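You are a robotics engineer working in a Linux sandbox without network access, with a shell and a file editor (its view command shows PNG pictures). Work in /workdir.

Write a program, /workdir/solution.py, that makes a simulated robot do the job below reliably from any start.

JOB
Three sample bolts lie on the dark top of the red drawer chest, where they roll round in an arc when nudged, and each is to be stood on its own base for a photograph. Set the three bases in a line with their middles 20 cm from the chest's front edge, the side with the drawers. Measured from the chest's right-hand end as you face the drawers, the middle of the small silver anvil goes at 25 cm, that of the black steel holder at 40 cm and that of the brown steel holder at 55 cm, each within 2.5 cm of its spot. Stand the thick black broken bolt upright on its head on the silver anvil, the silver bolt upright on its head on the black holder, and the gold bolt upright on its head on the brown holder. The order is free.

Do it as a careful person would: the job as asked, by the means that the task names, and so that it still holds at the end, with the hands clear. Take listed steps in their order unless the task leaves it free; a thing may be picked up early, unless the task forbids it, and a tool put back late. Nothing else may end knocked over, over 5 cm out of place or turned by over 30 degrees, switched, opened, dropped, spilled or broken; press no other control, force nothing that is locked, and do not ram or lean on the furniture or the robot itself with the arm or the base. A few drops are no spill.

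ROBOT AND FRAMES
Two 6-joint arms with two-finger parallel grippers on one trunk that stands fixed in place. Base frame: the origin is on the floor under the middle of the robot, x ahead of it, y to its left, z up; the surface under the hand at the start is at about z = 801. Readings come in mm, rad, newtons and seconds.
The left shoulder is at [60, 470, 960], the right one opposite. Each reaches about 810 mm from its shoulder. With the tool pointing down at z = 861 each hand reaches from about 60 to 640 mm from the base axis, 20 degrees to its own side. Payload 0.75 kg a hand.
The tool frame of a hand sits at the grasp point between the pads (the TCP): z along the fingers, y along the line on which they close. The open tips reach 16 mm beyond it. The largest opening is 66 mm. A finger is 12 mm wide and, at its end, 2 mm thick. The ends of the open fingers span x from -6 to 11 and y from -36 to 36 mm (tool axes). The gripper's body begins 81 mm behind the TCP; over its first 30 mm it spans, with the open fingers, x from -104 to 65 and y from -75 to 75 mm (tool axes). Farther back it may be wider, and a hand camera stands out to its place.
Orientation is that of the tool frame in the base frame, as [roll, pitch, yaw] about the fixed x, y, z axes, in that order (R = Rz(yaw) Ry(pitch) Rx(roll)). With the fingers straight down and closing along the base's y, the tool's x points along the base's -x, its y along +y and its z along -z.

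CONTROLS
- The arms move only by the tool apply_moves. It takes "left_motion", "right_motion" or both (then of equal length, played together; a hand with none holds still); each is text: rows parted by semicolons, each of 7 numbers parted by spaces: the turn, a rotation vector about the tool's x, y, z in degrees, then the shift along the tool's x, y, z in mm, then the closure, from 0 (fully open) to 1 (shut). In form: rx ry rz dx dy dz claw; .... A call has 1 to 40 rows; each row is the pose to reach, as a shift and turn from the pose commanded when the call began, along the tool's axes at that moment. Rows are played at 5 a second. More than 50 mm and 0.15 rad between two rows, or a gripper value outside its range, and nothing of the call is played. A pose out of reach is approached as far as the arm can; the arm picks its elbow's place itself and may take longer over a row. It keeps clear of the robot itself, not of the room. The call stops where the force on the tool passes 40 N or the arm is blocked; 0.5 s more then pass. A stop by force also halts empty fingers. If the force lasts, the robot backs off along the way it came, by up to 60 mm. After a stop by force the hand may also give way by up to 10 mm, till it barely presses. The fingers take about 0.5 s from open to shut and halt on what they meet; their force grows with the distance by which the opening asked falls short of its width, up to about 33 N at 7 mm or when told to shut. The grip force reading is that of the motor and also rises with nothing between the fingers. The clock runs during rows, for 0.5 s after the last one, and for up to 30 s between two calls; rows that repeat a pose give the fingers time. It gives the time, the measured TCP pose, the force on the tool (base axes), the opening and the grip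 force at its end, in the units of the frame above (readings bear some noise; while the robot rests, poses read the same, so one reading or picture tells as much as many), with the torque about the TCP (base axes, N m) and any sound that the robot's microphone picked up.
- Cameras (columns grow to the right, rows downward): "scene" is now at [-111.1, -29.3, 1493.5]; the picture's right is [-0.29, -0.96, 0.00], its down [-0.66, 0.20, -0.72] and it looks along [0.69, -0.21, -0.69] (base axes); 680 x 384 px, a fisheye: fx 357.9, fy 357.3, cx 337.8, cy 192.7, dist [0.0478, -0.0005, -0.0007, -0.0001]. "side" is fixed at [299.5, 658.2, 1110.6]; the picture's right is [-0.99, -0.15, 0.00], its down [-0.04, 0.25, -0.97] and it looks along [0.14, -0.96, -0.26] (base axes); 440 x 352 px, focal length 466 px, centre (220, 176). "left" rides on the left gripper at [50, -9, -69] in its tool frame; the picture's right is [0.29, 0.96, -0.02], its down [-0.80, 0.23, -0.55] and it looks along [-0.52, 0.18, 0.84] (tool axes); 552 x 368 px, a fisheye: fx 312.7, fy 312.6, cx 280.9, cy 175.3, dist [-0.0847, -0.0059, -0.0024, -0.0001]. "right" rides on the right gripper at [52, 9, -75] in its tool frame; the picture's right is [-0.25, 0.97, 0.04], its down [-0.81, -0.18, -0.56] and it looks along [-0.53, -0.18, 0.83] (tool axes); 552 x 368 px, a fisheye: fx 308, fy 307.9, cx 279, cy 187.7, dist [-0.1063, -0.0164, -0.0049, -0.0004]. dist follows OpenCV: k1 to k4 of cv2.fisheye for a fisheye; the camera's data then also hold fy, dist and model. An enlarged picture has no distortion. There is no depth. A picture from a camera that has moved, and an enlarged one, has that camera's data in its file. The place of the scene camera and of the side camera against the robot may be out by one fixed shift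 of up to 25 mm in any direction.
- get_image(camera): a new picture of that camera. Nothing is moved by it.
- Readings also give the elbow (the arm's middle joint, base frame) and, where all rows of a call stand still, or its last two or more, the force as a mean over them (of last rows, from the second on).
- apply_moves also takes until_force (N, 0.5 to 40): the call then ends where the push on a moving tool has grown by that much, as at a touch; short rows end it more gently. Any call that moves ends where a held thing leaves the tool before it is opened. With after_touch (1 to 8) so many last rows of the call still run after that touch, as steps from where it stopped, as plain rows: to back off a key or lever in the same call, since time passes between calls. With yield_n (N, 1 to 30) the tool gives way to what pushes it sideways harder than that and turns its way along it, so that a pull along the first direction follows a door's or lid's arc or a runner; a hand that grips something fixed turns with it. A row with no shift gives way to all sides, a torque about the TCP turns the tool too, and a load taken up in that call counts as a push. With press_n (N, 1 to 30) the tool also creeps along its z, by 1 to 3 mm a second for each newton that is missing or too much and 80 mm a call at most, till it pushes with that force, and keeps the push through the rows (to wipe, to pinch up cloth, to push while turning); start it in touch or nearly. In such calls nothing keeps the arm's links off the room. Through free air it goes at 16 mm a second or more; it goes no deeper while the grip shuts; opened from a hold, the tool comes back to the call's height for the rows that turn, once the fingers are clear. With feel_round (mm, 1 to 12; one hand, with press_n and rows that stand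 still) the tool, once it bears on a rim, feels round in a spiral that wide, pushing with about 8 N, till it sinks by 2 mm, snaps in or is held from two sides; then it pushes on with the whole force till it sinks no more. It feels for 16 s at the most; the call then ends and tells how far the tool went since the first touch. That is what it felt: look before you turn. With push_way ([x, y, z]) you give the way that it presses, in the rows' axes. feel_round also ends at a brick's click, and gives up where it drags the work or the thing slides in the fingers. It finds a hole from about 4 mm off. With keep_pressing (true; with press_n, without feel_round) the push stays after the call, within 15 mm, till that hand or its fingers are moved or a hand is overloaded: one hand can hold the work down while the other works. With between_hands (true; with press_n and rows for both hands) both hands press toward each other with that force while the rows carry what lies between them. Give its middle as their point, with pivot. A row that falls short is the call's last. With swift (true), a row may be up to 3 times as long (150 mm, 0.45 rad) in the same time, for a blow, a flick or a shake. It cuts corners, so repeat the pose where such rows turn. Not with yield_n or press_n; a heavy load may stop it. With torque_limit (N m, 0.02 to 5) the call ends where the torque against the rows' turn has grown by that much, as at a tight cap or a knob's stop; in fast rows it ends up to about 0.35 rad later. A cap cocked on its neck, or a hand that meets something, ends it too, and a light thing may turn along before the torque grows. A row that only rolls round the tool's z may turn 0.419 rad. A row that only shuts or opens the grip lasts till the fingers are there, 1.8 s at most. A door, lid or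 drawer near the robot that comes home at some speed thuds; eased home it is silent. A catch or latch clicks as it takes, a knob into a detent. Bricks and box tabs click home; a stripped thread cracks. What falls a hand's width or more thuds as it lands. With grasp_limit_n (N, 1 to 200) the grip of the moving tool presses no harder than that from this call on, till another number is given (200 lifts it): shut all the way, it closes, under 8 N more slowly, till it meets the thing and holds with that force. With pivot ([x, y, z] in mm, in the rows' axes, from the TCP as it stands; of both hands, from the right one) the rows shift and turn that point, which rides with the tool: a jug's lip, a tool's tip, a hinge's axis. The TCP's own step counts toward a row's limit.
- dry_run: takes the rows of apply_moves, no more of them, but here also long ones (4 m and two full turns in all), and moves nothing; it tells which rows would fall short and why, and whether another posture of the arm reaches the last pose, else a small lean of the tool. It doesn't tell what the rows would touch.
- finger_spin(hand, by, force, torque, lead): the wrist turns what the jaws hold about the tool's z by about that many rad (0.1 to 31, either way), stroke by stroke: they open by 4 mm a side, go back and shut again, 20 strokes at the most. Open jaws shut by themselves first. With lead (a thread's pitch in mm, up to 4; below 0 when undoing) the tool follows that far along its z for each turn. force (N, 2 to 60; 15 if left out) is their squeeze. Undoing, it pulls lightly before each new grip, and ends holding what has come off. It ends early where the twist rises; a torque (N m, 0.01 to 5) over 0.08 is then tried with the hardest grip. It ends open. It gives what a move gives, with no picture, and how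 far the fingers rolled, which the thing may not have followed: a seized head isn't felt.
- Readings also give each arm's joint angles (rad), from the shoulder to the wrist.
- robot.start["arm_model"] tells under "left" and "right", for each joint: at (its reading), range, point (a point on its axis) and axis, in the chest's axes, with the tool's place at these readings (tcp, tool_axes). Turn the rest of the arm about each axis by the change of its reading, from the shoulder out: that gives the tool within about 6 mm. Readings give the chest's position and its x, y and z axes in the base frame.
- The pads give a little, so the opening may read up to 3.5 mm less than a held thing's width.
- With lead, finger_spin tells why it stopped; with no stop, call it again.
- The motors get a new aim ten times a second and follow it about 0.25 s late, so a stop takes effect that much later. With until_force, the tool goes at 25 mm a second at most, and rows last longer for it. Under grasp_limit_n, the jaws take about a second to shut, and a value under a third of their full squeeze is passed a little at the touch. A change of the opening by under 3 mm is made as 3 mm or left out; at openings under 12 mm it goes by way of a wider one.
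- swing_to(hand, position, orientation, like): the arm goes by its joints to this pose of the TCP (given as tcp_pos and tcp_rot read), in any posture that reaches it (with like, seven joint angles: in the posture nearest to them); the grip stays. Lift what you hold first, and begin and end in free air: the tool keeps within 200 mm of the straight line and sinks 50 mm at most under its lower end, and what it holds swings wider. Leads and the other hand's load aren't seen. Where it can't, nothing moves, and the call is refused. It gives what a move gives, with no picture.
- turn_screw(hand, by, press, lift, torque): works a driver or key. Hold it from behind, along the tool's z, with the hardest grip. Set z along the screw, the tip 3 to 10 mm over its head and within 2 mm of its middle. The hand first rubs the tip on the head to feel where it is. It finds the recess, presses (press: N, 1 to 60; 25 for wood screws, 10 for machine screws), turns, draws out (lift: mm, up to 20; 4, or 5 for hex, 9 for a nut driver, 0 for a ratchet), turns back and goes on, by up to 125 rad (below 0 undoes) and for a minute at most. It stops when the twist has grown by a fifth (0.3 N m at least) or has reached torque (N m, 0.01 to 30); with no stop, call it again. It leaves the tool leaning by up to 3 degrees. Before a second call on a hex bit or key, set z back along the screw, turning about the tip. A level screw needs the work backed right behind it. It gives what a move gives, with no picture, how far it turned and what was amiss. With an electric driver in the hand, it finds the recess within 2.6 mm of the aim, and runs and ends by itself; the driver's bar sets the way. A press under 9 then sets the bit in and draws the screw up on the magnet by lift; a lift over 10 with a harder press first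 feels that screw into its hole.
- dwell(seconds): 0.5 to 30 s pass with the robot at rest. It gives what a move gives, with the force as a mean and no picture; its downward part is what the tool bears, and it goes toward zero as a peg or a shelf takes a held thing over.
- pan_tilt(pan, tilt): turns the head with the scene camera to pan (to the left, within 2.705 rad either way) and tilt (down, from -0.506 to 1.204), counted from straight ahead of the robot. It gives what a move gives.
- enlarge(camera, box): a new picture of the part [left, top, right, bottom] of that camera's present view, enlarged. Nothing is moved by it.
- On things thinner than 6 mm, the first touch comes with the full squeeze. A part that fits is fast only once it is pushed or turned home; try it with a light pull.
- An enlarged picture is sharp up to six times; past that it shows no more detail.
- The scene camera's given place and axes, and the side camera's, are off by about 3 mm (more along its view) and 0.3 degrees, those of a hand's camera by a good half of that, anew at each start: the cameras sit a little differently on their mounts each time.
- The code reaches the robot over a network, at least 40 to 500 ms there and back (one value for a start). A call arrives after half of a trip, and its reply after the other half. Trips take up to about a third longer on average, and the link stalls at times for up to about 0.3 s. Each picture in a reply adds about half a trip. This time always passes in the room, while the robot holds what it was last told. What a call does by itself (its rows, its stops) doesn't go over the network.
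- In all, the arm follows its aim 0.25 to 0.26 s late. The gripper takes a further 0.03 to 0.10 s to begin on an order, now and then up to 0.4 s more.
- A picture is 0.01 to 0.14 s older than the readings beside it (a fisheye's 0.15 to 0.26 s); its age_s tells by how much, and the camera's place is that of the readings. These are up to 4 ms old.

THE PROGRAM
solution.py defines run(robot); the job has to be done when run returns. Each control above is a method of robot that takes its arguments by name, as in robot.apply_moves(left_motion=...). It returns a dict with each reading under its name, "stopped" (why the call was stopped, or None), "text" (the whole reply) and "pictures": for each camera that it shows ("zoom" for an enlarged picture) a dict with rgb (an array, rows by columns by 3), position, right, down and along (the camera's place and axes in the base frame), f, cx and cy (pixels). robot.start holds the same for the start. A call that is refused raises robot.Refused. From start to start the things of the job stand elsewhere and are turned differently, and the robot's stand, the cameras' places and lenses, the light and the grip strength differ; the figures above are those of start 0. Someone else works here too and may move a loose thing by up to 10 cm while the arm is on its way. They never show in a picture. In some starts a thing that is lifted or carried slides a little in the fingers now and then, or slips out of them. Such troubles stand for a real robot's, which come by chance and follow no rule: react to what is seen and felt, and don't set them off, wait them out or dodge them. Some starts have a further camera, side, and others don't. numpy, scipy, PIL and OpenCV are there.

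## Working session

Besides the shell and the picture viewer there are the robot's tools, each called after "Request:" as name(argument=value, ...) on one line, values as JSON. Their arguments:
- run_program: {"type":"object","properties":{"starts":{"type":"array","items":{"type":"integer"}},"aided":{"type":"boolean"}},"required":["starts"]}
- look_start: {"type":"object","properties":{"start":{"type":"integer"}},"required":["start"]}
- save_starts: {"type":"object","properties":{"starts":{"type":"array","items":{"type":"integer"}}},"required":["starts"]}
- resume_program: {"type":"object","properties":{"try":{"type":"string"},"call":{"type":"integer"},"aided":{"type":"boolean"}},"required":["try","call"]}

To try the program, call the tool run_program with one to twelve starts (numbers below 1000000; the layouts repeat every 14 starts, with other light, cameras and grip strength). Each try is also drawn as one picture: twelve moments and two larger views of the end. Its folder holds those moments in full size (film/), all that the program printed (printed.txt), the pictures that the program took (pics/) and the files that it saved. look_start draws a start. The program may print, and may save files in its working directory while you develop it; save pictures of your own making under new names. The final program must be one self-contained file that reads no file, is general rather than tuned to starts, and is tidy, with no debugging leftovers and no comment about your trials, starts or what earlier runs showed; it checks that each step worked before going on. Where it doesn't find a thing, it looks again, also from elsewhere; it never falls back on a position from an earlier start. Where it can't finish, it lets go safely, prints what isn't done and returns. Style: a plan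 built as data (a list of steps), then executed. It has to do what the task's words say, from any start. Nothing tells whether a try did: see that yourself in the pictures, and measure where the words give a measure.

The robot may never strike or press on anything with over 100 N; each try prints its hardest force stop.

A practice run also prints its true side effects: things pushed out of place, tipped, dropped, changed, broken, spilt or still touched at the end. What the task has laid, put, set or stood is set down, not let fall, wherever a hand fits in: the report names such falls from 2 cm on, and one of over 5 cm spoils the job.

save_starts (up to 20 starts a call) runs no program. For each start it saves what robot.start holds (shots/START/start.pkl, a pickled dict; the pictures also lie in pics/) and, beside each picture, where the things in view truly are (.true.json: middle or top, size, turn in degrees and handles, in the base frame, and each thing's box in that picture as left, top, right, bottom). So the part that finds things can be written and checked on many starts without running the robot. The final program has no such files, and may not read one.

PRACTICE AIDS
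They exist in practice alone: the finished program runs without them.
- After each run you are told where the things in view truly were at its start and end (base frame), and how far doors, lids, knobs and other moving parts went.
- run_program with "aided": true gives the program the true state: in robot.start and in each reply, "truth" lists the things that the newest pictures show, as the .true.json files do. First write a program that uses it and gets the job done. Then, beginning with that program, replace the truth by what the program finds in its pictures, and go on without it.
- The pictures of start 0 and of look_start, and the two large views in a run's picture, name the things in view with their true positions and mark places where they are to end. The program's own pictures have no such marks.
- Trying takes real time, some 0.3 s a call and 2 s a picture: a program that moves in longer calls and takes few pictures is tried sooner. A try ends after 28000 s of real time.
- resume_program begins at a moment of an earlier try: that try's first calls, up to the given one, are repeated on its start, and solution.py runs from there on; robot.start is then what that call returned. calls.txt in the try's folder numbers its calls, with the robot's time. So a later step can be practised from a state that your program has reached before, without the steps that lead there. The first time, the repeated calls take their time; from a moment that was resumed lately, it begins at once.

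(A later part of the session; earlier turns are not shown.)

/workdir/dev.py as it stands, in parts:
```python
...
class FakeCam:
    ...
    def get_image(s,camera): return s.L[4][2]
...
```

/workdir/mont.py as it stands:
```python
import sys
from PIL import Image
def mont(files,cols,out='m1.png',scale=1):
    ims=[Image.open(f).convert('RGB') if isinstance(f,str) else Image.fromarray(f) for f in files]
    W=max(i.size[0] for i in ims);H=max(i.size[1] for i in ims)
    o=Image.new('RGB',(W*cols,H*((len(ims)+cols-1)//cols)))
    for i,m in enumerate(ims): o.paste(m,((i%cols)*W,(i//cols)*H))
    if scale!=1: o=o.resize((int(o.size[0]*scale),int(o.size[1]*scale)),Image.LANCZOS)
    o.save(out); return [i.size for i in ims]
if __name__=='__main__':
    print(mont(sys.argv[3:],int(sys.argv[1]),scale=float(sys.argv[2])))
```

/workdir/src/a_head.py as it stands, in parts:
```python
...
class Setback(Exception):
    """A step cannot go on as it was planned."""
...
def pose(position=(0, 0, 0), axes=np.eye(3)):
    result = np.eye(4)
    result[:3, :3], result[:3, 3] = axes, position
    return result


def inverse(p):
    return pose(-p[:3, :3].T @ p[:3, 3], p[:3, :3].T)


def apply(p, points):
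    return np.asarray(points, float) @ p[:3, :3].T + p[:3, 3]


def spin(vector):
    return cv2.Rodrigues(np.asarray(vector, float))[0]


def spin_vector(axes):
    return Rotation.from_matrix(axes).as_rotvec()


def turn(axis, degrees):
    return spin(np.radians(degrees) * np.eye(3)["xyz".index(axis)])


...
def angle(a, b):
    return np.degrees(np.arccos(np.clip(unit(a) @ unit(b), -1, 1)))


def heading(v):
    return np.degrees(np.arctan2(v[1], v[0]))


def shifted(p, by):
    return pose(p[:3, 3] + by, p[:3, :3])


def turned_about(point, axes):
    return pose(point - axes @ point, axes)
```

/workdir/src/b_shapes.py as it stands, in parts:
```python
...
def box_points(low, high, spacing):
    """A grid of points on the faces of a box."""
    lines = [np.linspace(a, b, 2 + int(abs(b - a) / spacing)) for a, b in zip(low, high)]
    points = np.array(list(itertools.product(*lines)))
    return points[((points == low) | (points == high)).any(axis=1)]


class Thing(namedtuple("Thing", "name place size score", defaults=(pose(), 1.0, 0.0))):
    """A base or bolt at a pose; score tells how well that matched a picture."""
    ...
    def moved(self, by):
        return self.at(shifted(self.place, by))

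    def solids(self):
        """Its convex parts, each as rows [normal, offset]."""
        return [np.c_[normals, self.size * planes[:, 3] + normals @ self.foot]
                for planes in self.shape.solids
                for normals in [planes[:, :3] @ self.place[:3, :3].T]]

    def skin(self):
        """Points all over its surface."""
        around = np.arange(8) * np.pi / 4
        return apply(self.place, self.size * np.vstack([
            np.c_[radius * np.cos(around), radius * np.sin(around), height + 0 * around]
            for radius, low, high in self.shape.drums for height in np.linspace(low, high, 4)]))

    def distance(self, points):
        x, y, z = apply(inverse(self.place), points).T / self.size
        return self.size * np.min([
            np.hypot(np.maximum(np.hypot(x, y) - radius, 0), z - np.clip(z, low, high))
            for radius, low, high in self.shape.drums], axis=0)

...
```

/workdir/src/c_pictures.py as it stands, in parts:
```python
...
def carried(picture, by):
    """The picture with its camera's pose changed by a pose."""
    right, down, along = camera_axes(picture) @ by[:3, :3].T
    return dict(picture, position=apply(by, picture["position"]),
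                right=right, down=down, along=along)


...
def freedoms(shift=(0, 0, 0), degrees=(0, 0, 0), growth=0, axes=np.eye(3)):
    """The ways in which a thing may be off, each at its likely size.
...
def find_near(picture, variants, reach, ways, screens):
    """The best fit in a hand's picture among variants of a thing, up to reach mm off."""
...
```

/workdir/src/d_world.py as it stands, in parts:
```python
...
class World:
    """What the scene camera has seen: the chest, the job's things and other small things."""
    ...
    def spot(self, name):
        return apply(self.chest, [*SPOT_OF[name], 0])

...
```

```bash
cd /workdir && cat > src/e_arm.py <<'E'


# ---------------------------------------------------------------- an arm and its hand

UPPER_ARM, FOREARM, HAND, CRANK = 305.9, 300.0, 200.0, np.arctan2(60, 300)
JOINTS_FROM = np.array([-3.0, -1.76, 0.1, -3.0, -1.78, -3.0])
JOINTS_TO = np.array([3.0, 1.17, 3.05, 3.0, 2.15, 3.0])
SLACK = np.array([4, 20, 10, 5, 8, 4]) / 1000   # rad that a joint's friction swallows, at least
OPEN = 66.0
PADS = np.array([3.0, 0.0, 7.0])                # where a gripped thing's axis runs, in the tool
FINGER = ((16, -5, 11, 3), (-45, -26, 26, 27), (-70, -28, 28, 30))  # z, x from, x to, thickness
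BODY = np.vstack([box_points(low, high, 18) for low, high in (
    ((-30, -75, -105), (22, 75, -70)), ((-104, -25, -150), (-40, 25, -100)),
    ((38, -28, -90), (66, 28, -60)), ((-38, -38, -240), (38, 38, -110)))])


def finger_corners(width):
    """The corners of both fingers' cross-sections, in the tool frame."""
    return np.array([[[(x, side * (width / 2 + y), z) for x in xs for y in (0, thickness)]
                      for z, *xs, thickness in FINGER] for side in (-1, 1)])


def hand_points(width):
    corners = finger_corners(width)
    return np.vstack([BODY, np.linspace(corners[:, 0], corners[:, 1], 7).reshape(-1, 3)])


def backed(tool, distance):
    return shifted(tool, -distance * tool[:3, 2])


class Arm:
    """One arm.  Its poses are in the world model: the readings, corrected by what it sees."""

    def __init__(self, robot, world, side):
        self.robot, self.world, self.side = robot, world, side
        sign = 1 if side == "right" else -1
        self.signs = np.array([sign, 1, 1, sign, 1, sign])
        self.shoulder = np.array([60.0, -470.0 * sign, 960.0])
        self.shift, self.twist = np.zeros(3), pose()
        self.opening, self.load = OPEN, None
        self.read(robot.start)
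        self.ordered, self.rising, self.leads = self.joints, np.zeros(6, int), np.zeros((2, 6))
        self.rest = self.solve(pose([300, -490 * sign, 1020], turn("y", 180)), np.zeros(6))

    # Kinematics

    def as_read(self, q):
        plane, upper, fore = spin(UP * q[0]), q[1] + CRANK, q[1] + q[2]
        wrist = self.shoulder + plane @ [UPPER_ARM * np.sin(upper) + FOREARM * np.sin(fore), 0,
                                         UPPER_ARM * np.cos(upper) + FOREARM * np.cos(fore)]
        axes = plane @ spin([0, fore, 0]) @ spin(UP * q[3]) @ spin([0, q[4], 0]) @ spin(UP * q[5])
        return pose(wrist + HAND * axes[:, 2], axes)

    def tool_at(self, joints):
        return shifted(self.as_read(joints) @ self.twist, self.shift)

    tool = property(lambda self: self.tool_at(self.joints))
    held = property(lambda self: self.load.at(self.tool @ self.load.place))

    def solutions(self, tool):
        """The joint angles that give a pose, with the wrist bent either way."""
        tool = shifted(tool, -self.shift) @ self.twist.T
        x, y, z = backed(tool, HAND)[:3, 3] - self.shoulder
        span = np.sqrt(x * x + y * y + z * z)
        if span > 590 or np.hypot(x, y) < 110:
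            return []
        upper, fore = np.arctan2(np.hypot(x, y), z) + [-1, 1] * np.arccos(
            [(span ** 2 + a * a - b * b) / (2 * a * span)
             for a, b in ((UPPER_ARM, FOREARM), (FOREARM, UPPER_ARM))])
        arm = np.arctan2(y, x), upper - CRANK, fore - upper + CRANK
        m = (spin(UP * arm[0]) @ spin([0, fore, 0])).T @ tool[:3, :3]
        both = [np.array([*arm, np.arctan2(s * m[1, 2], s * m[0, 2]),
                          s * np.arctan2(np.hypot(*m[2, :2]), m[2, 2]),
                          np.arctan2(s * m[2, 1], -s * m[2, 0])]) for s in (1, -1)]
        return [q for q in both if (q > JOINTS_FROM).all() and (q < JOINTS_TO).all()]

    def solve(self, tool, near):
        return min(self.solutions(tool), key=lambda q: np.abs(q - near).sum(), default=None)

    def line(self, joints, goal, pace):
        """The joint angles along a straight way, or None where the arm cannot follow it."""
        start, path = self.tool_at(joints), [joints]
        shift, twist = goal[:3, 3] - start[:3, 3], spin_vector(goal[:3, :3] @ start[:3, :3].T)
        count = 1 + int(max(np.linalg.norm(shift), 250 * np.linalg.norm(twist)) / pace)
        for part in np.arange(1, count + 1) / count:
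            q = self.solve(pose(start[:3, 3] + part * shift, spin(part * twist) @ start[:3, :3]),
                           path[-1])
            if q is None or abs(q[4]) < 0.1 or np.abs(q - path[-1]).max() > 0.02 * pace:
                return None
            path.append(q)
        return path

    def room(self, joints, things):
        """How far the hand and its load are from the top, the board and the things."""
        tool = self.tool_at(joints)
        points = apply(tool, hand_points(self.width))
        if self.load:
            points = np.vstack([points, apply(tool, self.load.skin())])
        return min(self.world.distance(points, things).min(), 1.6 * (points[:, 2].min() - TOP))

    def route(self, end):
        """Postures to swing through to reach the given one, no higher than is needed."""
        things, ends = list(self.world.things.values()), (self.joints, end)
        tools, rooms = [self.tool_at(q) for q in ends], [self.room(q, things) for q in ends]
        routes = []
        for rise, inward in itertools.product((0, 20, 50, 90, 140, 200), (0, 0.6)):
            height = min(tool[2, 3] for tool in tools) + rise
            vias = [self.solve(shifted(tool, [-inward * rise * (tool[0, 3] > 420), 0,
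                                              max(0, height - tool[2, 3])]), q)
                    for tool, q in zip(tools, ends)]
            if any(via is None for via in vias):
                continue
            stops, spare = [ends[0], *vias, end], np.inf
            for a, b in zip(stops, stops[1:]):
                for q in np.linspace(a, b, 2 + int(np.abs(b - a).max() / 0.06)):
                    tip = self.tool_at(q)[:3, 3]
                    wanted = min(30, *[room - 3 + 0.15 * np.linalg.norm(tip - tool[:3, 3])
                                       for room, tool in zip(rooms, tools)])
                    spare = min(spare, self.room(q, things) / max(wanted, 2))
            routes.append((spare, stops[1:]))
            if spare >= 1:
                break
        spare, stops = max(routes, key=lambda route: route[0], default=(0, None))
        if spare < 0.5:
            raise Setback(f"the {self.side} hand has no free way")
        return stops

    # Moving

    def read(self, reply):
        self.reading = pose(reply[f"{self.side}_tcp_pos"],
                            Rotation.from_euler("xyz", reply[f"{self.side}_tcp_rot"]).as_matrix())
        self.joints = np.delete(reply[f"{self.side}_joint angles"], 2) * self.signs
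        self.width = reply[f"{self.side}_width"]

    def led(self, start, end):
        """What to order so that the joints, which trail by their friction, arrive at end."""
        self.rising = np.where(np.abs(end - start) > 0.0012, end > start, self.rising)
        return end + self.leads[self.rising, range(6)]

    def take_reply(self, reply, ordered):
        """Learn from a move how far the joints trail, and see that it went as ordered."""
        before = self.joints
        self.read(reply)
        if reply["stopped"] or "out of reach" in reply["text"]:
            self.ordered, self.leads = self.joints, np.zeros((2, 6))
            raise Setback(f"the {self.side} arm stopped: {reply['stopped'] or 'out of reach'}")
        self.ordered, lead = ordered, ordered - self.joints
        if np.abs(self.joints - before).max() > 0.3:
            self.leads = np.array([lead - SLACK, lead + SLACK])
        self.leads = np.array([np.minimum(self.leads[0], lead), np.maximum(self.leads[1], lead)])
        self.leads[self.rising, range(6)] = lead

    def play(self, postures):
        """Send joint postures as rows."""
        for first in range(0, len(postures), 40):
            part, origin = postures[first:first + 40], inverse(self.as_read(self.ordered))
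            rows = [[*np.degrees(spin_vector(step[:3, :3])), *step[:3, 3], 1 - self.opening / OPEN]
                    for step in (origin @ self.as_read(q) for q in part)]
            text = "; ".join(" ".join(f"{value:.4f}" for value in row) for row in rows)
            self.take_reply(self.robot.apply_moves(**{f"{self.side}_motion": text}), part[-1])

    def swing(self, joints):
        ordered = self.led(self.joints, joints)
        tool = self.as_read(ordered)
        (r00, r01, r02), (r10, r11, r12), (r20, _, _) = tool[:3, :3]
        yaw = np.arctan2(r10, r00)
        sine, cosine = np.sin(yaw), np.cos(yaw)
        angles = [np.arctan2(sine * r02 - cosine * r12, cosine * r11 - sine * r01),
                  np.arctan2(-r20, np.hypot(r00, r10)), yaw]
        self.take_reply(self.robot.swing_to(
            hand=self.side, position=tool[:3, 3].tolist(), orientation=np.array(angles).tolist(),
            like=np.insert(ordered * self.signs, 2, 0).tolist()), ordered)

    def travel(self, joints):
        if joints is None:
            raise Setback(f"the {self.side} hand does not reach")
        for stop in self.route(joints):
            if np.abs(stop - self.joints).max() > 0.03:
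                self.swing(stop)

    def glide(self, goal, pace=10):
        path = self.line(self.joints, goal, pace)
        if path is None:
            raise Setback(f"the {self.side} hand cannot go straight on")
        self.play([self.led(a, b) for a, b in zip(path, path[1:] + path[-1:])])

    def miss(self, goal):
        """How far the tool is from a pose, in mm, with a degree counted as one."""
        change = inverse(self.tool) @ goal
        return max(np.linalg.norm(change[:3, 3]),
                   np.degrees(np.linalg.norm(spin_vector(change[:3, :3]))))

    def settle(self, goal, tolerance, tries=4):
        for _ in range(tries):
            if self.miss(goal) > tolerance:
                self.glide(goal)

    def grip(self, opening):
        self.opening = min(opening, OPEN)
        self.play([self.ordered] * 3)

    # Seeing

    def picture(self):
        self.take_reply(self.robot.dwell(seconds=0.5), self.ordered)
        picture = self.robot.get_image(camera=self.side)["pictures"][self.side]
        return carried(picture, self.tool @ inverse(self.reading))

    def screens(self):
        return [ConvexHull(apply(self.tool, corners.reshape(-1, 3))).equations * [1, 1, 1, -1]
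                for corners in finger_corners(self.width - 2)]

    def see_load(self, picture):
        """See how the held thing sits in the fingers."""
        held, tool = self.held, self.tool
        if abs(self.width + 1.5 - held.thickness) > 5:
            raise Setback(f"the {held.name} is not in the {self.side} hand as it should be")
        variants = [held.at(turned_about(apply(tool, PADS), spin(tool[:3, 1] * swivel)) @ held.place)
                    for swivel in np.radians([0, -8, 8, -16, 16, -24, 24])]
        fit = find_near(picture, variants, 13, freedoms((3, 3, 3), (3, 3, 3)), self.screens())
        if fit.score < 0.25:
            raise Setback(f"the {held.name} is not seen in the {self.side} hand")
        self.load = fit.at(inverse(tool) @ fit.place)

    def sight(self, picture, thing, reach):
        """Correct the hand's pose by a thing whose place is known, up to reach mm off."""
        screens = self.screens() + (self.held.solids() if self.load else [])
        ways = freedoms([reach / 3] * 3, [min(4, reach / 8)] * 3)
        fit = find_near(picture, [thing], reach, ways, screens)
        if fit.score < 0.3:
            raise Setback(f"the {thing.name} is not where it was")
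        tool, as_read = thing.place @ inverse(fit.place) @ self.tool, self.as_read(self.joints)
        self.shift = tool[:3, 3] - as_read[:3, 3]
        self.twist = pose(axes=spin(spin_vector(as_read[:3, :3].T @ tool[:3, :3])))
E
python - <<'E'
s=open('/workdir/src/e_arm.py').read()
a=s.index("        (r00, r01"); b=s.index("        self.take_reply(self.robot.swing_to(")
s=s[:a]+s[b:]
s=s.replace('''position=tool[:3, 3].tolist(), orientation=np.array(angles).tolist(),
''','''position=tool[:3, 3].tolist(),
            orientation=Rotation.from_matrix(tool[:3, :3]).as_euler("xyz").tolist(),
''')
open('/workdir/src/e_arm.py','w').write(s)
E
cat > src/f_plan.py <<'E'


# ---------------------------------------------------------------- the plan

ORDER = ("black holder", "brown holder", "gold bolt", "silver bolt", "anvil", "broken bolt")
STANDOFF = 110  # from so far back a hand first looks at a thing

# One step: an arm, in a posture, takes a thing and leaves it as goal, on a base or on the top.
Step = namedtuple("Step", "words arm posture tool thing goal base")


def hold(thing, slant):
    """A thing's pose in the tool frame, where the fingers slant so much toward its foot."""
    shape = thing.shape
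    height = 0.55 * shape.length if thing.is_bolt else thing.size * shape.drums[0][2] + 16
    axes = turn("y", 90 + slant)
    return inverse(pose(UP * height - axes @ PADS, axes))


def stance(world, arm, thing, held, others):
    """The best (cost, posture) for having the hand on a thing that sits in it as held."""
    unturned = inverse(held)
    if thing.upright:
        turns = range(0, 360, 15)
    else:
        turns = [heading(-thing.place[2, :3]) - heading(unturned[:3, 2])]
    points = hand_points(min(thing.thickness + 26, OPEN))
    doubt, found = 0.06 * np.linalg.norm(points, axis=1), [(np.inf, None)]
    for degrees in turns:
        tool = thing.place @ pose(axes=turn("z", degrees)) @ unturned
        for q in arm.solutions(tool):
            lines = [arm.line(q, end, 40) for end in (backed(tool, STANDOFF), shifted(tool, UP * 35))]
            if None in lines:
                continue
            passed = np.vstack(lines)
            room = min(np.minimum(world.distance(at, others) - doubt,
                                  np.where(points[:, 2] < -25, at[:, 2] - TOP - doubt, 99)).min()
                       for at in (apply(arm.tool_at(p), points) for p in passed[[0, 1, 2, -1]]))
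            margin = min((passed - JOINTS_FROM).min(), (JOINTS_TO - passed).min(),
                         np.abs(passed[:, 4]).min() - 0.1, passed[:, 2].min() - 0.65)
            if room > 3 and margin > 0.08:
                cost = ((max(0, 30 - room) / 8) ** 2 + (max(0, 0.35 - margin) / 0.12) ** 2
                        + 0.5 * q[3] ** 2 + 0.3 * q[5] ** 2 + max(0, 1.7 - q[2]))
                found.append((cost, q))
    return min(found, key=lambda option: option[0])


def best_step(world, arms, things, words, goal, base=None):
    """The best (cost, step) that brings a thing to its goal."""
    thing = things[goal.name]
    others = [other for other in things.values() if other is not thing]
    liked, slants = (20, range(5, 45, 5)) if thing.is_bolt else (70, range(30, 100, 10))
    found = [(np.inf, None)]
    for arm, slant in itertools.product(arms, sorted(slants, key=lambda s: abs(s - liked))):
        held, least = hold(thing, slant), min(cost for cost, _ in found)
        cost, posture = stance(world, arm, thing, held, others)
        cost += ((slant - liked) / (8 if thing.is_bolt else 25)) ** 2
        if cost < least:
            cost += stance(world, arm, goal, held, others)[0]
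            found.append((cost, Step(words, arm, posture, arm.tool_at(posture), thing, goal, base)))
    return min(found, key=lambda option: option[0])


def stands_on(bolt, base, tolerance):
    return bolt.upright and base.upright and np.linalg.norm(bolt.foot - base.top) < tolerance


def is_done(world, things, name):
    if name not in things:
        return False
    if name in BASE_OF:
        return (is_done(world, things, BASE_OF[name])
                and stands_on(things[name], things[BASE_OF[name]], 6))
    return things[name].upright and np.linalg.norm(things[name].foot - world.spot(name)) < 16


def is_free(world, things, goal, margin):
    others = [other for other in things.values() if other.name != goal.name]
    return world.distance(goal.skin(), others).min() > margin


def next_step(world, arms, things):
    """The first of the open tasks that can be done with ease, or else the easiest."""
    found = [(np.inf, None)]
    for name in ORDER:
        if name not in things or is_done(world, things, name):
            continue
        if name in SPOT_OF:
            goal = things[name].at(pose(world.spot(name)))
            if is_free(world, things, goal, 15):
                found.append(best_step(world, arms, things, f"set the {name} on its spot", goal))
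        elif is_done(world, things, BASE_OF[name]):
            base = things[BASE_OF[name]]
            found.append(best_step(world, arms, things, f"stand the {name} on the {base.name}",
                                   things[name].at(pose(base.top)), base.name))
        if found[-1][0] < 4:
            break
    return min(found, key=lambda option: option[0])[1]


def make_plan(world, arms):
    """The list of steps that leads from what is seen now to the finished job."""
    things, plan = dict(world.things), []
    while len(plan) < 10 and (step := next_step(world, arms, things)):
        plan.append(step)
        things[step.goal.name] = step.goal
    return plan
E
cat > t2.py <<'E'
from dev import *
W=pickle.load(open('worlds.pkl','rb')); r=FakeCam(0)
for s,(c,t,cl) in W.items():
    w=World(r); w.chest=c; w.things={a[0]:Thing(*a) for a in t}; arms=[Arm(r,w,h) for h in('left','right')]
    t0=time.time(); plan=make_plan(w,arms); print(s,'%.1f'%(time.time()-t0))
    things=dict(w.things)
    for st in plan:
        held=inverse(st.tool)@st.thing.place; o=[x for x in things.values() if x.name!=st.thing.name]
        c1,q1=stance(w,st.arm,st.thing,held,o); c2,q2=stance(w,st.arm,st.goal,held,o); things[st.goal.name]=st.goal
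        print('  %-13s %-5s slant %2.0f pick %.1f'%(st.thing.name,st.arm.side,angle(held[:3,2],UP)-90,c1),q1[2:],'put %.1f'%c2,q2[2:])
E
python t2.py
```

```text
0 1.3
  black holder  right slant 60 pick 0.4 [ 1.32  0.08  0.59 -0.14] put 0.1 [ 1.67  0.09  0.43 -0.15]
  brown holder  left  slant 50 pick 0.8 [ 1.43  0.69  0.46 -0.99] put 1.0 [ 1.5  -0.83  0.54  1.27]
  gold bolt     left  slant 15 pick 0.6 [ 1.37 -0.19  1.37 -0.51] put 0.1 [ 1.92 -0.05 -0.68  0.03]
  silver bolt   right slant 20 pick 0.3 [1.48 0.22 1.39 0.45] put 0.1 [ 2.09 -0.17 -0.62  0.1 ]
  anvil         right slant 50 pick 1.3 [ 1.86 -1.08  0.44  1.54] put 1.6 [ 1.81  0.91  0.92 -1.98]
  broken bolt   right slant 15 pick 1.1 [1.74 0.05 1.25 0.11] put 0.2 [ 2.39 -0.63 -0.97  0.24]
1 1.2
  black holder  right slant 60 pick 0.4 [ 1.31 -0.06  0.59  0.11] put 0.1 [ 1.61 -0.12  0.46  0.2 ]
  brown holder  left  slant 50 pick 0.8 [ 1.32  0.57  0.47 -0.83] put 0.7 [ 1.25  0.03  0.4  -0.05]
  silver bolt   right slant 15 pick 0.3 [1.44 0.14 1.36 0.37] put 0.1 [ 2.07  0.18 -0.74 -0.1 ]
  anvil         right slant 70 pick 0.0 [ 1.71 -0.06  0.62  0.13] put 0.0 [ 1.77 -0.07  0.6   0.16]
  broken bolt   right slant 15 pick 0.8 [1.52 0.01 1.36 0.03] put 0.0 [ 2.33  0.2  -0.88 -0.09]
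  gold bolt     left  slant  5 pick 2.8 [ 1.14 -0.11  1.34 -0.62] put 2.6 [ 1.66 -0.04 -0.78  0.02]
2 1.4
  black holder  right slant 50 pick 0.7 [ 1.32 -0.3   0.39  0.41] put 1.0 [ 1.61  0.9   0.51 -1.34]
  brown holder  left  slant 70 pick 0.0 [ 1.8  -0.08  0.57  0.19] put 0.2 [ 1.52 -0.01  0.69  0.02]
  gold bolt     left  slant 15 pick 0.2 [ 1.64 -0.2   1.24 -0.49] put 0.1 [ 2.14  0.01 -0.79 -0.01]
  silver bolt   right slant 20 pick 0.4 [1.38 0.23 1.42 0.5 ] put 0.1 [ 2.    0.05 -0.56 -0.03]
  anvil         right slant 70 pick 0.0 [ 1.94  0.1   0.53 -0.23] put 0.0 [ 1.81 -0.04  0.58  0.09]
  broken bolt   right slant 15 pick 0.7 [1.7  0.08 1.27 0.18] put 0.1 [ 2.35 -0.43 -0.9   0.18]
3 1.4
  black holder  right slant 70 pick 0.3 [ 1.42 -0.02  0.75  0.04] put 0.0 [ 1.8  -0.06  0.58  0.13]
  brown holder  left  slant 60 pick 0.4 [ 1.29  0.13  0.6  -0.24] put 1.5 [ 0.94  0.09  0.77 -0.18]
  silver bolt   right slant 20 pick 0.1 [1.78 0.2  1.26 0.37] put 0.1 [ 2.34  0.17 -0.73 -0.08]
  anvil         right slant 70 pick 0.0 [ 2.08 -0.07  0.47  0.15] put 0.0 [ 2.13 -0.05  0.45  0.1 ]
  broken bolt   right slant 15 pick 1.0 [1.94 0.01 1.17 0.02] put 0.5 [ 2.51 -0.95 -1.11  0.27]
4 1.2
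  black holder  right slant 60 pick 0.5 [ 1.25 -0.13  0.63  0.23] put 0.1 [ 1.69 -0.12  0.42  0.19]
  silver bolt   right slant 20 pick 0.3 [1.48 0.19 1.4  0.4 ] put 0.1 [ 2.11  0.18 -0.62 -0.11]
  anvil         right slant 40 pick 1.9 [ 1.9   1.58 -0.53 -1.07] put 1.2 [ 2.22  1.07 -0.44 -0.68]
  broken bolt   right slant 15 pick 1.1 [1.68 0.03 1.28 0.07] put 0.3 [ 2.36  0.69 -0.96 -0.28]
  brown holder  left  slant 50 pick 3.4 [ 0.89  0.15  0.59 -0.22] put 0.6 [ 1.16  0.05  0.44 -0.07]
5 1.8
  black holder  right slant 60 pick 0.2 [ 1.49 -0.01  0.5   0.02] put 0.1 [ 1.66  0.17  0.44 -0.29]
  silver bolt   right slant 20 pick 0.3 [1.46 0.19 1.41 0.4 ] put 0.1 [ 2.08 -0.29 -0.62  0.18]
  anvil         right slant 60 pick 2.1 [ 1.82 -0.03  0.37  0.05] put 0.5 [ 1.97 -0.63  0.44  1.04]
  broken bolt   right slant 10 pick 0.0 [1.74 0.03 1.18 0.08] put 0.3 [ 2.34 -0.7  -1.09  0.25]
  brown holder  left  slant 50 pick 4.3 [ 1.25  0.7   0.62 -1.1 ] put 0.7 [ 1.38  0.57  0.43 -0.8 ]
  gold bolt     left  slant 10 pick 1.8 [ 1.22 -0.15  1.37 -0.57] put 1.0 [ 1.78 -0.04 -0.73  0.02]
6 1.3
  black holder  right slant 60 pick 0.5 [ 1.19 -0.13  0.66  0.24] put 0.3 [ 1.77 -0.25  0.4   0.4 ]
  brown holder  left  slant 60 pick 0.1 [ 1.66  0.11  0.43 -0.19] put 0.4 [ 1.29  0.06  0.6  -0.11]
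  gold bolt     left  slant 10 pick 0.5 [ 1.31 -0.16  1.32 -0.57] put 0.8 [ 1.83 -0.13 -0.76  0.08]
  silver bolt   right slant 20 pick 0.2 [1.59 0.21 1.34 0.41] put 0.1 [ 2.17 -0.26 -0.67  0.15]
  anvil         right slant 70 pick 0.0 [ 2.03 -0.1   0.49  0.21] put 0.0 [ 1.97  0.08  0.51 -0.19]
  broken bolt   right slant 15 pick 0.8 [1.8  0.03 1.23 0.07] put 0.3 [ 2.42 -0.76 -1.01  0.27]
7 1.3
  brown holder  left  slant 60 pick 0.2 [ 1.54 -0.07  0.48  0.12] put 0.4 [ 1.34 -0.07  0.57  0.13]
  gold bolt     left  slant 10 pick 0.5 [ 1.32 -0.14  1.33 -0.5 ] put 0.9 [ 1.87  0.12 -0.78 -0.07]
  anvil         right slant 70 pick 0.0 [ 1.67 -0.05  0.64  0.13] put 0.2 [ 1.58 -0.13  0.69  0.33]
  broken bolt   right slant 15 pick 1.1 [1.38 0.05 1.42 0.12] put 0.0 [ 2.19 -0.12 -0.8   0.06]
8 1.5
  black holder  right slant 70 pick 0.5 [ 1.19 -0.06  0.85  0.15] put 0.1 [ 1.58  0.05  0.67 -0.11]
  brown holder  left  slant 60 pick 0.3 [ 1.47 -0.16  0.52  0.27] put 0.3 [ 1.4   0.06  0.55 -0.1 ]
  gold bolt     left  slant 15 pick 0.5 [ 1.34 -0.2   1.37 -0.54] put 0.1 [ 1.89 -0.12 -0.66  0.07]
  silver bolt   right slant 20 pick 0.2 [1.57 0.22 1.35 0.43] put 0.1 [ 2.16 -0.2  -0.65  0.11]
  anvil         right slant 40 pick 1.8 [ 2.01 -1.43 -0.49  0.96] put 1.0 [ 2.29 -0.99 -0.45  0.6 ]
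  broken bolt   right slant 15 pick 0.7 [1.8  0.04 1.22 0.09] put 0.3 [ 2.43 -0.68 -0.99  0.25]
9 1.1
  black holder  right slant 50 pick 0.7 [ 1.1   0.1   0.48 -0.14] put 0.7 [ 1.45  0.66  0.44 -0.95]
  brown holder  left  slant 60 pick 0.5 [ 1.51  0.45  0.59 -0.83] put 0.3 [ 1.41 -0.08  0.54  0.15]
  gold bolt     left  slant 15 pick 0.8 [ 1.32 -0.18  1.39 -0.5 ] put 0.1 [ 1.91  0.15 -0.67 -0.09]
  silver bolt   right slant 10 pick 1.7 [1.23 0.12 1.38 0.45] put 0.1 [ 1.85 -0.17 -0.75  0.1 ]
  anvil         right slant 70 pick 0.0 [ 1.68 -0.01  0.63  0.03] put 0.2 [ 1.55  0.02  0.69 -0.06]
  broken bolt   right slant 10 pick 0.3 [1.41 0.04 1.33 0.12] put 0.0 [ 2.17 -0.08 -0.93  0.04]
10 1.7
  brown holder  left  slant 60 pick 0.1 [ 1.68 -0.02  0.41  0.03] put 0.3 [ 1.4   0.01  0.54 -0.02]
  gold bolt     left  slant 15 pick 0.5 [ 1.4  -0.23  1.33 -0.62] put 0.1 [ 1.9  -0.02 -0.66  0.01]
  anvil         right slant 70 pick 0.1 [ 1.61  0.02  0.66 -0.05] put 0.0 [ 1.72  0.06  0.62 -0.13]
  broken bolt   right slant 15 pick 0.9 [1.44 0.01 1.39 0.02] put 0.0 [ 2.29 -0.16 -0.86  0.07]
  black holder  right slant 40 pick 14.5 [ 0.85  0.64  0.51 -0.83] put 2.4 [ 1.76  1.61 -0.44 -1.21]
11 1.9
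  brown holder  left  slant 60 pick 1.2 [ 1.21  0.43  0.76 -0.86] put 0.5 [ 1.24 -0.    0.62  0.01]
  anvil         right slant 70 pick 0.0 [ 1.94 -0.02  0.52  0.04] put 0.1 [ 1.85 -0.13  0.57  0.31]
  broken bolt   right slant 15 pick 1.1 [1.7  0.06 1.27 0.14] put 0.3 [ 2.33 -0.7  -0.96  0.28]
  gold bolt     left  slant 10 pick 2.9 [ 1.19 -0.13  1.39 -0.49] put 0.7 [ 1.8   0.   -0.73 -0.  ]
  black holder  right slant 40 pick 12.6 [ 0.95  0.75  0.51 -0.98] put 2.4 [ 1.81  1.55 -0.43 -1.16]
12 1.8
  black holder  right slant 60 pick 0.5 [ 1.19 -0.06  0.65  0.11] put 0.2 [ 1.51  0.07  0.5  -0.12]
  silver bolt   right slant 15 pick 0.4 [1.4  0.18 1.36 0.48] put 0.0 [ 1.99 -0.13 -0.7   0.08]
  anvil         right slant 50 pick 1.2 [ 1.77 -1.    0.44  1.43] put 1.5 [ 1.72 -0.91  0.89  1.88]
  broken bolt   right slant 15 pick 0.9 [1.61 0.06 1.31 0.14] put 0.0 [ 2.33 -0.04 -0.88  0.02]
  brown holder  left  slant 50 pick 3.1 [ 1.4   0.77  0.55 -1.17] put 1.0 [ 1.51  0.84  0.53 -1.27]
  gold bolt     left  slant 15 pick 0.5 [ 1.35 -0.18  1.38 -0.48] put 0.1 [ 1.94  0.06 -0.69 -0.04]
13 1.7
  brown holder  left  slant 50 pick 0.8 [ 1.36  0.63  0.47 -0.91] put 0.7 [ 1.38  0.61  0.45 -0.88]
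  gold bolt     left  slant 10 pick 1.7 [ 1.22 -0.15  1.37 -0.55] put 0.7 [ 1.79 -0.14 -0.74  0.09]
  anvil         right slant 70 pick 0.0 [ 1.96  0.05  0.51 -0.11] put 0.0 [ 2.01 -0.13  0.5   0.28]
  broken bolt   right slant 15 pick 0.9 [1.86 0.04 1.2  0.09] put 0.3 [ 2.45 -0.78 -1.04  0.26]
  black holder  right slant 50 pick 5.0 [ 1.22 -0.22  0.44  0.31] put 1.3 [ 1.78 -1.02  0.61  1.66]
17 1.3
  black holder  right slant 70 pick 0.3 [ 1.39  0.02  0.76 -0.04] put 0.0 [ 1.74 -0.03  0.6   0.07]
  brown holder  left  slant 50 pick 0.9 [ 1.35 -0.34  0.38  0.46] put 1.1 [ 1.05  0.15  0.51 -0.22]
  silver bolt   right slant 20 pick 0.1 [1.71 0.18 1.3  0.35] put 0.1 [ 2.29  0.09 -0.71 -0.05]
  anvil         right slant 70 pick 0.0 [ 1.99 -0.05  0.5   0.11] put 0.0 [ 2.06 -0.02  0.47  0.03]
  broken bolt   right slant 15 pick 0.8 [1.84 0.   1.21 0.01] put 0.5 [ 2.43 -0.99 -1.09  0.32]
```

```bash
cd /workdir && cat > t3.py <<'E'
from dev import *
W=pickle.load(open('worlds.pkl','rb')); r=FakeCam(0)
for s,(c,t,cl) in W.items():
    print(s,[(a[0][:5],(DEPTH-apply(inverse(c),a[1][:3,3])[0]).round().item(),min(np.hypot(a[1][0,3]-60,a[1][1,3]+k) for k in(-470,470)).round().item()) for a in t])
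def dbg(s,name,side,slants):
    c,t,cl=W[s]; w=World(r); w.chest=c; w.things={a[0]:Thing(*a) for a in t}; arm=Arm(r,w,side); thing=w.things[name]; print(s,name,thing.middle)
    others=[x for x in w.things.values() if x is not thing]
    for sl in slants:
        un=inverse(hold(thing,sl)); points=hand_points(min(thing.thickness+26,OPEN))
        for d in (range(-45,46,15) if thing.upright else [heading(-thing.place[2, :3]) - heading(un[:3, 2])]):
            tool=thing.place@pose(axes=turn('z',d))@un
            for q in arm.solutions(tool):
                if abs(q[3])>1.8: continue
                D=w.distance(apply(tool,points),others); l=arm.line(q,backed(tool,110),40)
                print(' ',sl,d,q[2:],'room %.0f'%D.min(),points[D.argmin()],'table %.0f'%(apply(tool,points)[points[:,2]<-25,2].min()-TOP),l and l[-1][2:])
dbg(7,'black holder','left',(30,40,50)); dbg(4,'gold bolt','left',(5,10,15,20)); dbg(10,'black holder','right',(30,40,50))
E
python t3.py
```

```text
0 [('broke', 257.0, 315.0), ('silve', 276.0, 378.0), ('gold ', 256.0, 412.0), ('anvil', 62.0, 518.0), ('black', 88.0, 610.0), ('brown', 60.0, 613.0)]
1 [('broke', 259.0, 358.0), ('silve', 278.0, 390.0), ('gold ', 257.0, 478.0), ('anvil', 116.0, 502.0), ('black', 197.0, 612.0), ('brown', 68.0, 635.0)]
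2 [('broke', 258.0, 326.0), ('silve', 278.0, 400.0), ('gold ', 257.0, 364.0), ('anvil', 121.0, 451.0), ('black', 61.0, 640.0), ('brown', 167.0, 484.0)]
3 [('broke', 257.0, 270.0), ('silve', 277.0, 314.0), ('gold ', 256.0, 486.0), ('anvil', 108.0, 419.0), ('black', 188.0, 559.0), ('brown', 103.0, 615.0)]
4 [('broke', 257.0, 326.0), ('silve', 277.0, 373.0), ('gold ', 257.0, 495.0), ('anvil', 54.0, 527.0), ('black', 122.0, 621.0), ('brown', 54.0, 699.0)]
5 [('broke', 257.0, 329.0), ('silve', 276.0, 378.0), ('gold ', 257.0, 452.0), ('anvil', 69.0, 515.0), ('black', 170.0, 581.0), ('brown', 38.0, 634.0)]
6 [('broke', 258.0, 301.0), ('silve', 278.0, 355.0), ('gold ', 257.0, 438.0), ('anvil', 127.0, 430.0), ('black', 85.0, 629.0), ('brown', 124.0, 549.0)]
7 [('broke', 258.0, 383.0), ('silve', 277.0, 436.0), ('gold ', 257.0, 432.0), ('anvil', 124.0, 511.0), ('black', 82.0, 679.0), ('brown', 103.0, 572.0)]
8 [('broke', 258.0, 301.0), ('silve', 278.0, 361.0), ('gold ', 257.0, 420.0), ('anvil', 49.0, 508.0), ('black', 185.0, 595.0), ('brown', 86.0, 585.0)]
9 [('broke', 258.0, 394.0), ('silve', 277.0, 443.0), ('gold ', 256.0, 421.0), ('anvil', 159.0, 510.0), ('black', 106.0, 675.0), ('brown', 79.0, 567.0)]
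10 [('broke', 259.0, 372.0), ('silve', 278.0, 400.0), ('gold ', 257.0, 418.0), ('anvil', 116.0, 524.0), ('black', 50.0, 692.0), ('brown', 158.0, 545.0)]
11 [('broke', 257.0, 322.0), ('silve', 277.0, 388.0), ('gold ', 257.0, 451.0), ('anvil', 143.0, 451.0), ('black', 63.0, 708.0), ('brown', 74.0, 613.0)]
12 [('broke', 258.0, 342.0), ('silve', 278.0, 406.0), ('gold ', 258.0, 414.0), ('anvil', 61.0, 539.0), ('black', 173.0, 619.0), ('brown', 41.0, 611.0)]
13 [('broke', 258.0, 287.0), ('silve', 277.0, 348.0), ('gold ', 258.0, 450.0), ('anvil', 114.0, 447.0), ('black', 47.0, 657.0), ('brown', 61.0, 626.0)]
17 [('broke', 258.0, 291.0), ('silve', 278.0, 327.0), ('gold ', 258.0, 507.0), ('anvil', 109.0, 441.0), ('black', 189.0, 565.0), ('brown', 104.0, 636.0)]
7 black holder [591.78  47.48 823.37]
  30 -45 [ 1.38  0.67 -0.14 -0.61] room 31 [ 22.   75.  -87.5] table 12 [ 1.86  0.45 -0.25 -0.38]
  30 -30 [ 1.36 -1.18 -0.23  1.04] room 35 [ 22.  75. -70.] table 12 [ 1.83 -0.95 -0.33  0.76]
  30 -15 [ 1.24  1.5   0.51 -1.81] room 52 [ 22.  75. -70.] table 12 [ 1.66  1.59  0.6  -2.  ]
  30 -15 [ 1.24 -1.65 -0.51  1.33] room 52 [ 22.  75. -70.] table 12 [ 1.66 -1.55 -0.6   1.14]
  30 0 [ 1.01  1.26  0.81 -1.71] room 70 [-5.   32.55 16.  ] table 12 [ 1.36  1.28  0.91 -1.86]
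  40 -45 [ 1.25 -0.39  0.2   0.45] room 47 [ 66.  28. -90.] table 28 [ 1.68 -0.61  0.16  0.68]
  40 -30 [ 1.24  0.74  0.27 -0.88] room 44 [ 22.  75. -70.] table 28 [ 1.66  0.95  0.27 -1.12]
  40 -15 [ 1.12  0.95  0.54 -1.27] room 57 [ 22.  75. -70.] table 28 [ 1.51  1.04  0.58 -1.43]
  40 0 [ 0.89  0.93  0.84 -1.4 ] room 70 [-5.   32.55 16.  ] table 28 [ 1.23  0.96  0.92 -1.52]
  50 -45 [ 1.06 -0.13  0.5   0.18] room 46 [-30.  75. -70.] table 44 [ 1.44 -0.15  0.49  0.21]
  50 -30 [ 1.05  0.29  0.54 -0.43] room 55 [-5.   32.55 16.  ] table 44 [ 1.42  0.33  0.54 -0.49]
  50 -15 [ 0.93  0.54  0.71 -0.86] room 62 [-5.   32.55 16.  ] table 44 [ 1.28  0.59  0.74 -0.96]
  50 0 [ 0.7   0.63  0.97 -1.11] room 68 [-104.   25. -100.] table 44 [ 1.02  0.66  1.03 -1.21]
4 gold bolt [463.76 137.01 813.01]
  5 -29.816165633538418 [ 0.98 -0.09  1.42 -0.56] room 71 [-104.  -25. -100.] table 50 None
  10 -29.816165633538418 [ 0.84 -0.14  1.56 -0.54] room 59 [-104.  -25. -100.] table 47 None
  15 -29.816165633538418 [ 0.67 -0.18  1.71 -0.54] room 48 [-104.  -25. -100.] table 43 None
10 black holder [587.69  21.76 824.24]
  30 15 [ 0.89 -1.2   0.57  1.48] room 29 [ 22.  75. -70.] table 13 [ 1.42 -1.41  0.63  1.8 ]
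  30 30 [ 1.07 -1.32  0.25  1.45] room 25 [ -5.   -33.17  16.  ] table 13 [ 1.62 -1.87  0.31  2.05]
  30 45 [ 1.11  1.1   0.06 -1.13] room 20 [ -5.   -33.17  16.  ] table 13 None
  40 15 [ 0.7  -0.74  0.7   1.02] room 33 [ -5.   -33.17  16.  ] table 29 [ 1.24 -0.91  0.67  1.27]
  40 30 [ 0.9  -0.52  0.43  0.65] room 25 [ -5.   -33.17  16.  ] table 29 [ 1.43 -0.76  0.36  0.93]
  40 45 [ 0.94  0.14  0.35 -0.17] room 19 [ -5.   -33.17  16.  ] table 29 [ 1.47  0.25  0.23 -0.29]
```

```bash
cd /workdir && cat > src/f_plan.py <<'E'


# ---------------------------------------------------------------- the plan

ORDER = ("black holder", "brown holder", "gold bolt", "silver bolt", "anvil", "broken bolt")
STANDOFF = 100  # from so far back a hand first looks at a thing
SPARE = 28      # the fingers open so much wider than a thing
NO_STEP = np.inf, None

# An arm takes a thing with the tool so, in that posture, and leaves it as goal on base (or the top).
Step = namedtuple("Step", "words arm thing tool posture goal base")


def cheapest(options):
    return min(options, key=lambda option: option[0], default=NO_STEP)


def hold(thing, slant):
    """A thing's pose in the tool frame, where the fingers slant so much toward its foot."""
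    shape = thing.shape
    height = 0.55 * shape.length if thing.is_bolt else thing.size * shape.drums[0][2] + 16
    axes = turn("y", 90 + slant)
    return inverse(pose(UP * height - axes @ PADS, axes))


def way_off(thing, tool):
    """The direction from which the fingers come to a thing, and in which they leave it."""
    return -tool[:3, 2] if thing.upright else UP


def stance(world, arm, thing, held, others, near=None):
    """The best (cost, posture) for having the hand on a thing that sits in it as held."""
    unturned = inverse(held)
    if thing.upright:
        turns = range(0, 360, 10)
    else:
        turns = [heading(-thing.place[2, :3]) - heading(unturned[:3, 2])]
    points = hand_points(min(thing.thickness + SPARE, OPEN))
    doubt, options = 0.06 * np.linalg.norm(points, axis=1), []
    for degrees in turns:
        tool = thing.place @ pose(axes=turn("z", degrees)) @ unturned
        ways = STANDOFF * way_off(thing, tool), 35 * UP
        for q in arm.solutions(tool):
            cost = 0.5 * q[3] ** 2 + 0.3 * q[5] ** 2 + (max(0, 1.4 - q[2]) / 0.35) ** 2
            cost += 0 if near is None else 0.3 * np.abs(q - near).max()
            if cost > cheapest(options)[0]:
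                continue
            lines = [arm.line(q, shifted(tool, way), 35) for way in ways]
            if None in lines:
                continue
            passed, at = np.vstack(lines), apply(tool, points)
            room = min((at[:, 2] - TOP - doubt)[points[:, 2] < -25].min(),
                       *[(world.distance(at + part * way, others) - doubt).min()
                         for way in ways for part in (0, 0.3, 0.6, 1)])
            bend = min((passed - JOINTS_FROM).min(), (JOINTS_TO - passed).min(),
                       np.abs(passed[:, 4]).min() - 0.1)
            if room > 3 and bend > 0.08:
                options.append((cost + (max(0, 30 - room) / 8) ** 2
                                + (max(0, 0.33 - bend) / 0.12) ** 2, q))
    return cheapest(options)


def best_step(world, arms, things, words, goal, base=None):
    """The best (cost, step) that brings a thing to a goal."""
    thing = things[goal.name]
    others = [other for other in things.values() if other is not thing]
    if thing.is_bolt:
        slants = (20, 15, 25, 10, 30, 5, 40) if goal.upright else (0, -10, 10, -20, 20, -30, 30)
    else:
        slants = (70, 60, 80, 50, 90, 40, 30)
    options = []
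    for (rank, slant), arm in itertools.product(enumerate(slants), arms):
        held, cost = hold(thing, slant), 0.06 * rank ** 2
        if cost > cheapest(options)[0]:
            break
        taking, posture = stance(world, arm, thing, held, others)
        if cost + taking < cheapest(options)[0]:
            options.append((cost + taking + stance(world, arm, goal, held, others, posture)[0],
                            Step(words, arm, thing, arm.tool_at(posture), posture, goal, base)))
    return cheapest(options)


def is_done(world, things, name):
    if name not in things or not things[name].upright:
        return False
    if name in SPOT_OF:
        return np.linalg.norm(things[name].foot - world.spot(name)) < 16
    return (is_done(world, things, BASE_OF[name])
            and np.linalg.norm(things[name].foot - things[BASE_OF[name]].top) < 6)


def is_free(world, things, goal, margin):
    others = [other for other in things.values() if other.name != goal.name]
    return world.distance(goal.skin(), others).min() > margin


def final_step(world, arms, things, name):
    """The best (cost, step) that brings a thing to where the job wants it."""
    thing = things[name]
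    if name in SPOT_OF:
        goal = thing.at(pose(world.spot(name)))
        if is_free(world, things, goal, 12):
            return best_step(world, arms, things, f"set the {name} on its spot", goal)
    elif is_done(world, things, BASE_OF[name]):
        base = things[BASE_OF[name]]
        return best_step(world, arms, things, f"stand the {name} on the {base.name}",
                         thing.at(pose(base.top)), base.name)
    return NO_STEP


def free_places(world, things, thing):
    """The thing at free places on the top, off the others' spots, the nearest first."""
    resting = thing.resting(thing.is_bolt, heading(world.chest[:3, 0]))
    taken = world.clutter + [world.spot(name) for name in SPOT_OF if name != thing.name]
    places = [resting.moved(apply(world.chest, [back, left, -TOP]))
              for back in (90, 140, 190) for left in range(80, 850, 50)]
    return sorted((place for place in places
                   if is_free(world, things, place, 35) and place.distance(taken).min() > 45),
                  key=lambda place: np.linalg.norm(place.middle - thing.middle))


def detour(world, arms, things, name, helped, limit):
    """The best (cost, step) that puts a thing elsewhere so that a final step gets easier."""
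    options = [(limit, None)]
    for goal in free_places(world, things, things[name])[:16]:
        cost, step = best_step(world, arms, things, f"move the {name} to a handier place", goal)
        if cost + 3 < cheapest(options)[0]:
            after = cheapest(final_step(world, arms, {**things, name: goal}, n) for n in helped)
            options.append((cost + 3 + after[0], step))
    return cheapest(options[1:])


def next_step(world, arms, things):
    """A step for the first open task that is easy enough, or else the easiest way on."""
    names = [name for name in ORDER if name in things and not is_done(world, things, name)]
    options = []
    for name in names:
        options.append(final_step(world, arms, things, name))
        if options[-1][0] > 5 and (name in SPOT_OF or is_done(world, things, BASE_OF[name])):
            options.append(detour(world, arms, things, name, [name], options[-1][0]))
        if cheapest(options)[0] < 10:
            return cheapest(options)[1]
    for name in names:
        options.append(detour(world, arms, things, name, [n for n in names if n != name],
                              cheapest(options)[0]))
    return cheapest(options)[1]


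def make_plan(world, arms):
    """The list of steps that leads from what is seen now to the finished job."""
    things, plan = dict(world.things), []
    while len(plan) < 12 and (step := next_step(world, arms, things)):
        plan.append(step)
        things[step.goal.name] = step.goal
    return plan
E
sed -i 's/span > 590/span > 596/' src/e_arm.py
cat > t2.py <<'E'
from dev import *
W=pickle.load(open('worlds.pkl','rb')); r=FakeCam(0)
for s,(c,t,cl) in W.items():
    w=World(r); w.chest=c; w.clutter=cl; w.things={a[0]:Thing(*a) for a in t}; arms=[Arm(r,w,h) for h in('left','right')]
    t0=time.time(); plan=make_plan(w,arms); print(s,'%.1f'%(time.time()-t0),end=': ')
    things=dict(w.things)
    for st in plan:
        held=inverse(st.tool)@st.thing.place; o=[x for x in things.values() if x.name!=st.thing.name]
        c1,q1=stance(w,st.arm,st.thing,held,o); c2,q2=stance(w,st.arm,st.goal,held,o); things[st.goal.name]=st.goal
        print('%s%s %s%.0f %.1f %.1f'%('*'*(st.words[0]=='m'),st.thing.name[:5],st.arm.side[0],angle(held[:3,2],UP)-90,c1,c2),end=' | ')
    print()
E
python t2.py
```

```text
0 1.3: black r60 0.0 0.0 | brown l50 0.5 0.7 | gold  l15 0.1 0.1 | silve r20 0.1 0.1 | anvil r50 1.3 1.6 | broke r20 0.0 0.0 | 
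1 0.5: black r60 0.1 0.0 | brown l50 0.4 0.3 | gold  l10 1.3 0.6 | silve r20 0.1 0.1 | anvil r70 0.0 0.0 | broke r20 0.0 0.0 | 
2 0.6: black r50 0.3 0.9 | brown l70 0.0 0.0 | gold  l20 0.1 0.1 | silve r20 0.1 0.1 | anvil r70 0.0 0.0 | broke r20 0.0 0.0 | 
3 0.6: black r70 0.0 0.0 | brown l50 0.6 0.4 | gold  l10 2.0 0.4 | silve r20 0.1 0.1 | anvil r70 0.0 0.0 | broke r20 0.0 0.4 | 
4 5.4: black r60 0.2 0.0 | brown l50 4.4 0.5 | *gold  l-10 0.2 0.1 | gold  l15 0.0 0.1 | silve r20 0.1 0.1 | anvil r40 1.6 1.0 | broke r20 0.0 0.0 | 
5 6.5: black r60 0.0 0.0 | brown l50 4.0 0.3 | gold  l15 0.7 0.1 | silve r20 0.1 0.0 | anvil r60 1.9 0.5 | broke r20 0.0 0.0 | 
6 0.5: black r60 0.3 0.1 | brown l60 0.0 0.1 | gold  l15 0.4 0.1 | silve r20 0.1 0.1 | anvil r70 0.0 0.0 | broke r20 0.0 0.2 | 
7 4.5: *black l50 1.0 0.3 | black r60 0.0 0.0 | brown l60 0.0 0.0 | gold  l15 0.3 0.1 | silve r15 0.5 0.0 | anvil r70 0.0 0.0 | broke r15 0.0 0.0 | 
8 1.2: black r60 0.0 0.1 | brown l60 0.0 0.0 | gold  l15 0.1 0.1 | silve r20 0.1 0.0 | anvil r40 1.9 1.0 | broke r20 0.0 0.2 | 
9 0.6: black r50 0.8 0.5 | brown l60 0.3 0.0 | gold  l15 0.1 0.1 | silve r15 0.7 0.0 | anvil r70 0.0 0.0 | broke r15 0.1 0.0 | 
10 4.5: black r40 5.2 2.3 | brown l60 0.0 0.0 | gold  l15 0.1 0.1 | silve r15 0.1 0.0 | anvil r70 0.0 0.0 | broke r20 0.0 0.0 | 
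11 4.8: black r40 3.4 2.4 | brown l60 1.1 0.2 | gold  l15 0.9 0.1 | silve r20 0.1 0.1 | anvil r70 0.0 0.0 | broke r20 0.0 0.0 | 
12 1.2: black r60 0.4 0.0 | brown l50 2.8 0.7 | gold  l15 0.1 0.1 | silve r15 0.1 0.0 | anvil r50 1.2 1.5 | broke r20 0.0 0.0 | 
13 4.3: black r50 3.0 1.3 | brown l50 0.3 0.4 | gold  l15 0.7 0.1 | silve r20 0.1 0.1 | anvil r70 0.0 0.0 | broke r20 0.0 0.2 | 
17 1.8: black r70 0.0 0.0 | brown l50 0.3 1.2 | *gold  l-10 0.4 0.1 | gold  l15 0.1 0.3 | silve r20 0.1 0.1 | anvil r70 0.0 0.0 | broke r20 0.0 0.4 | 
```

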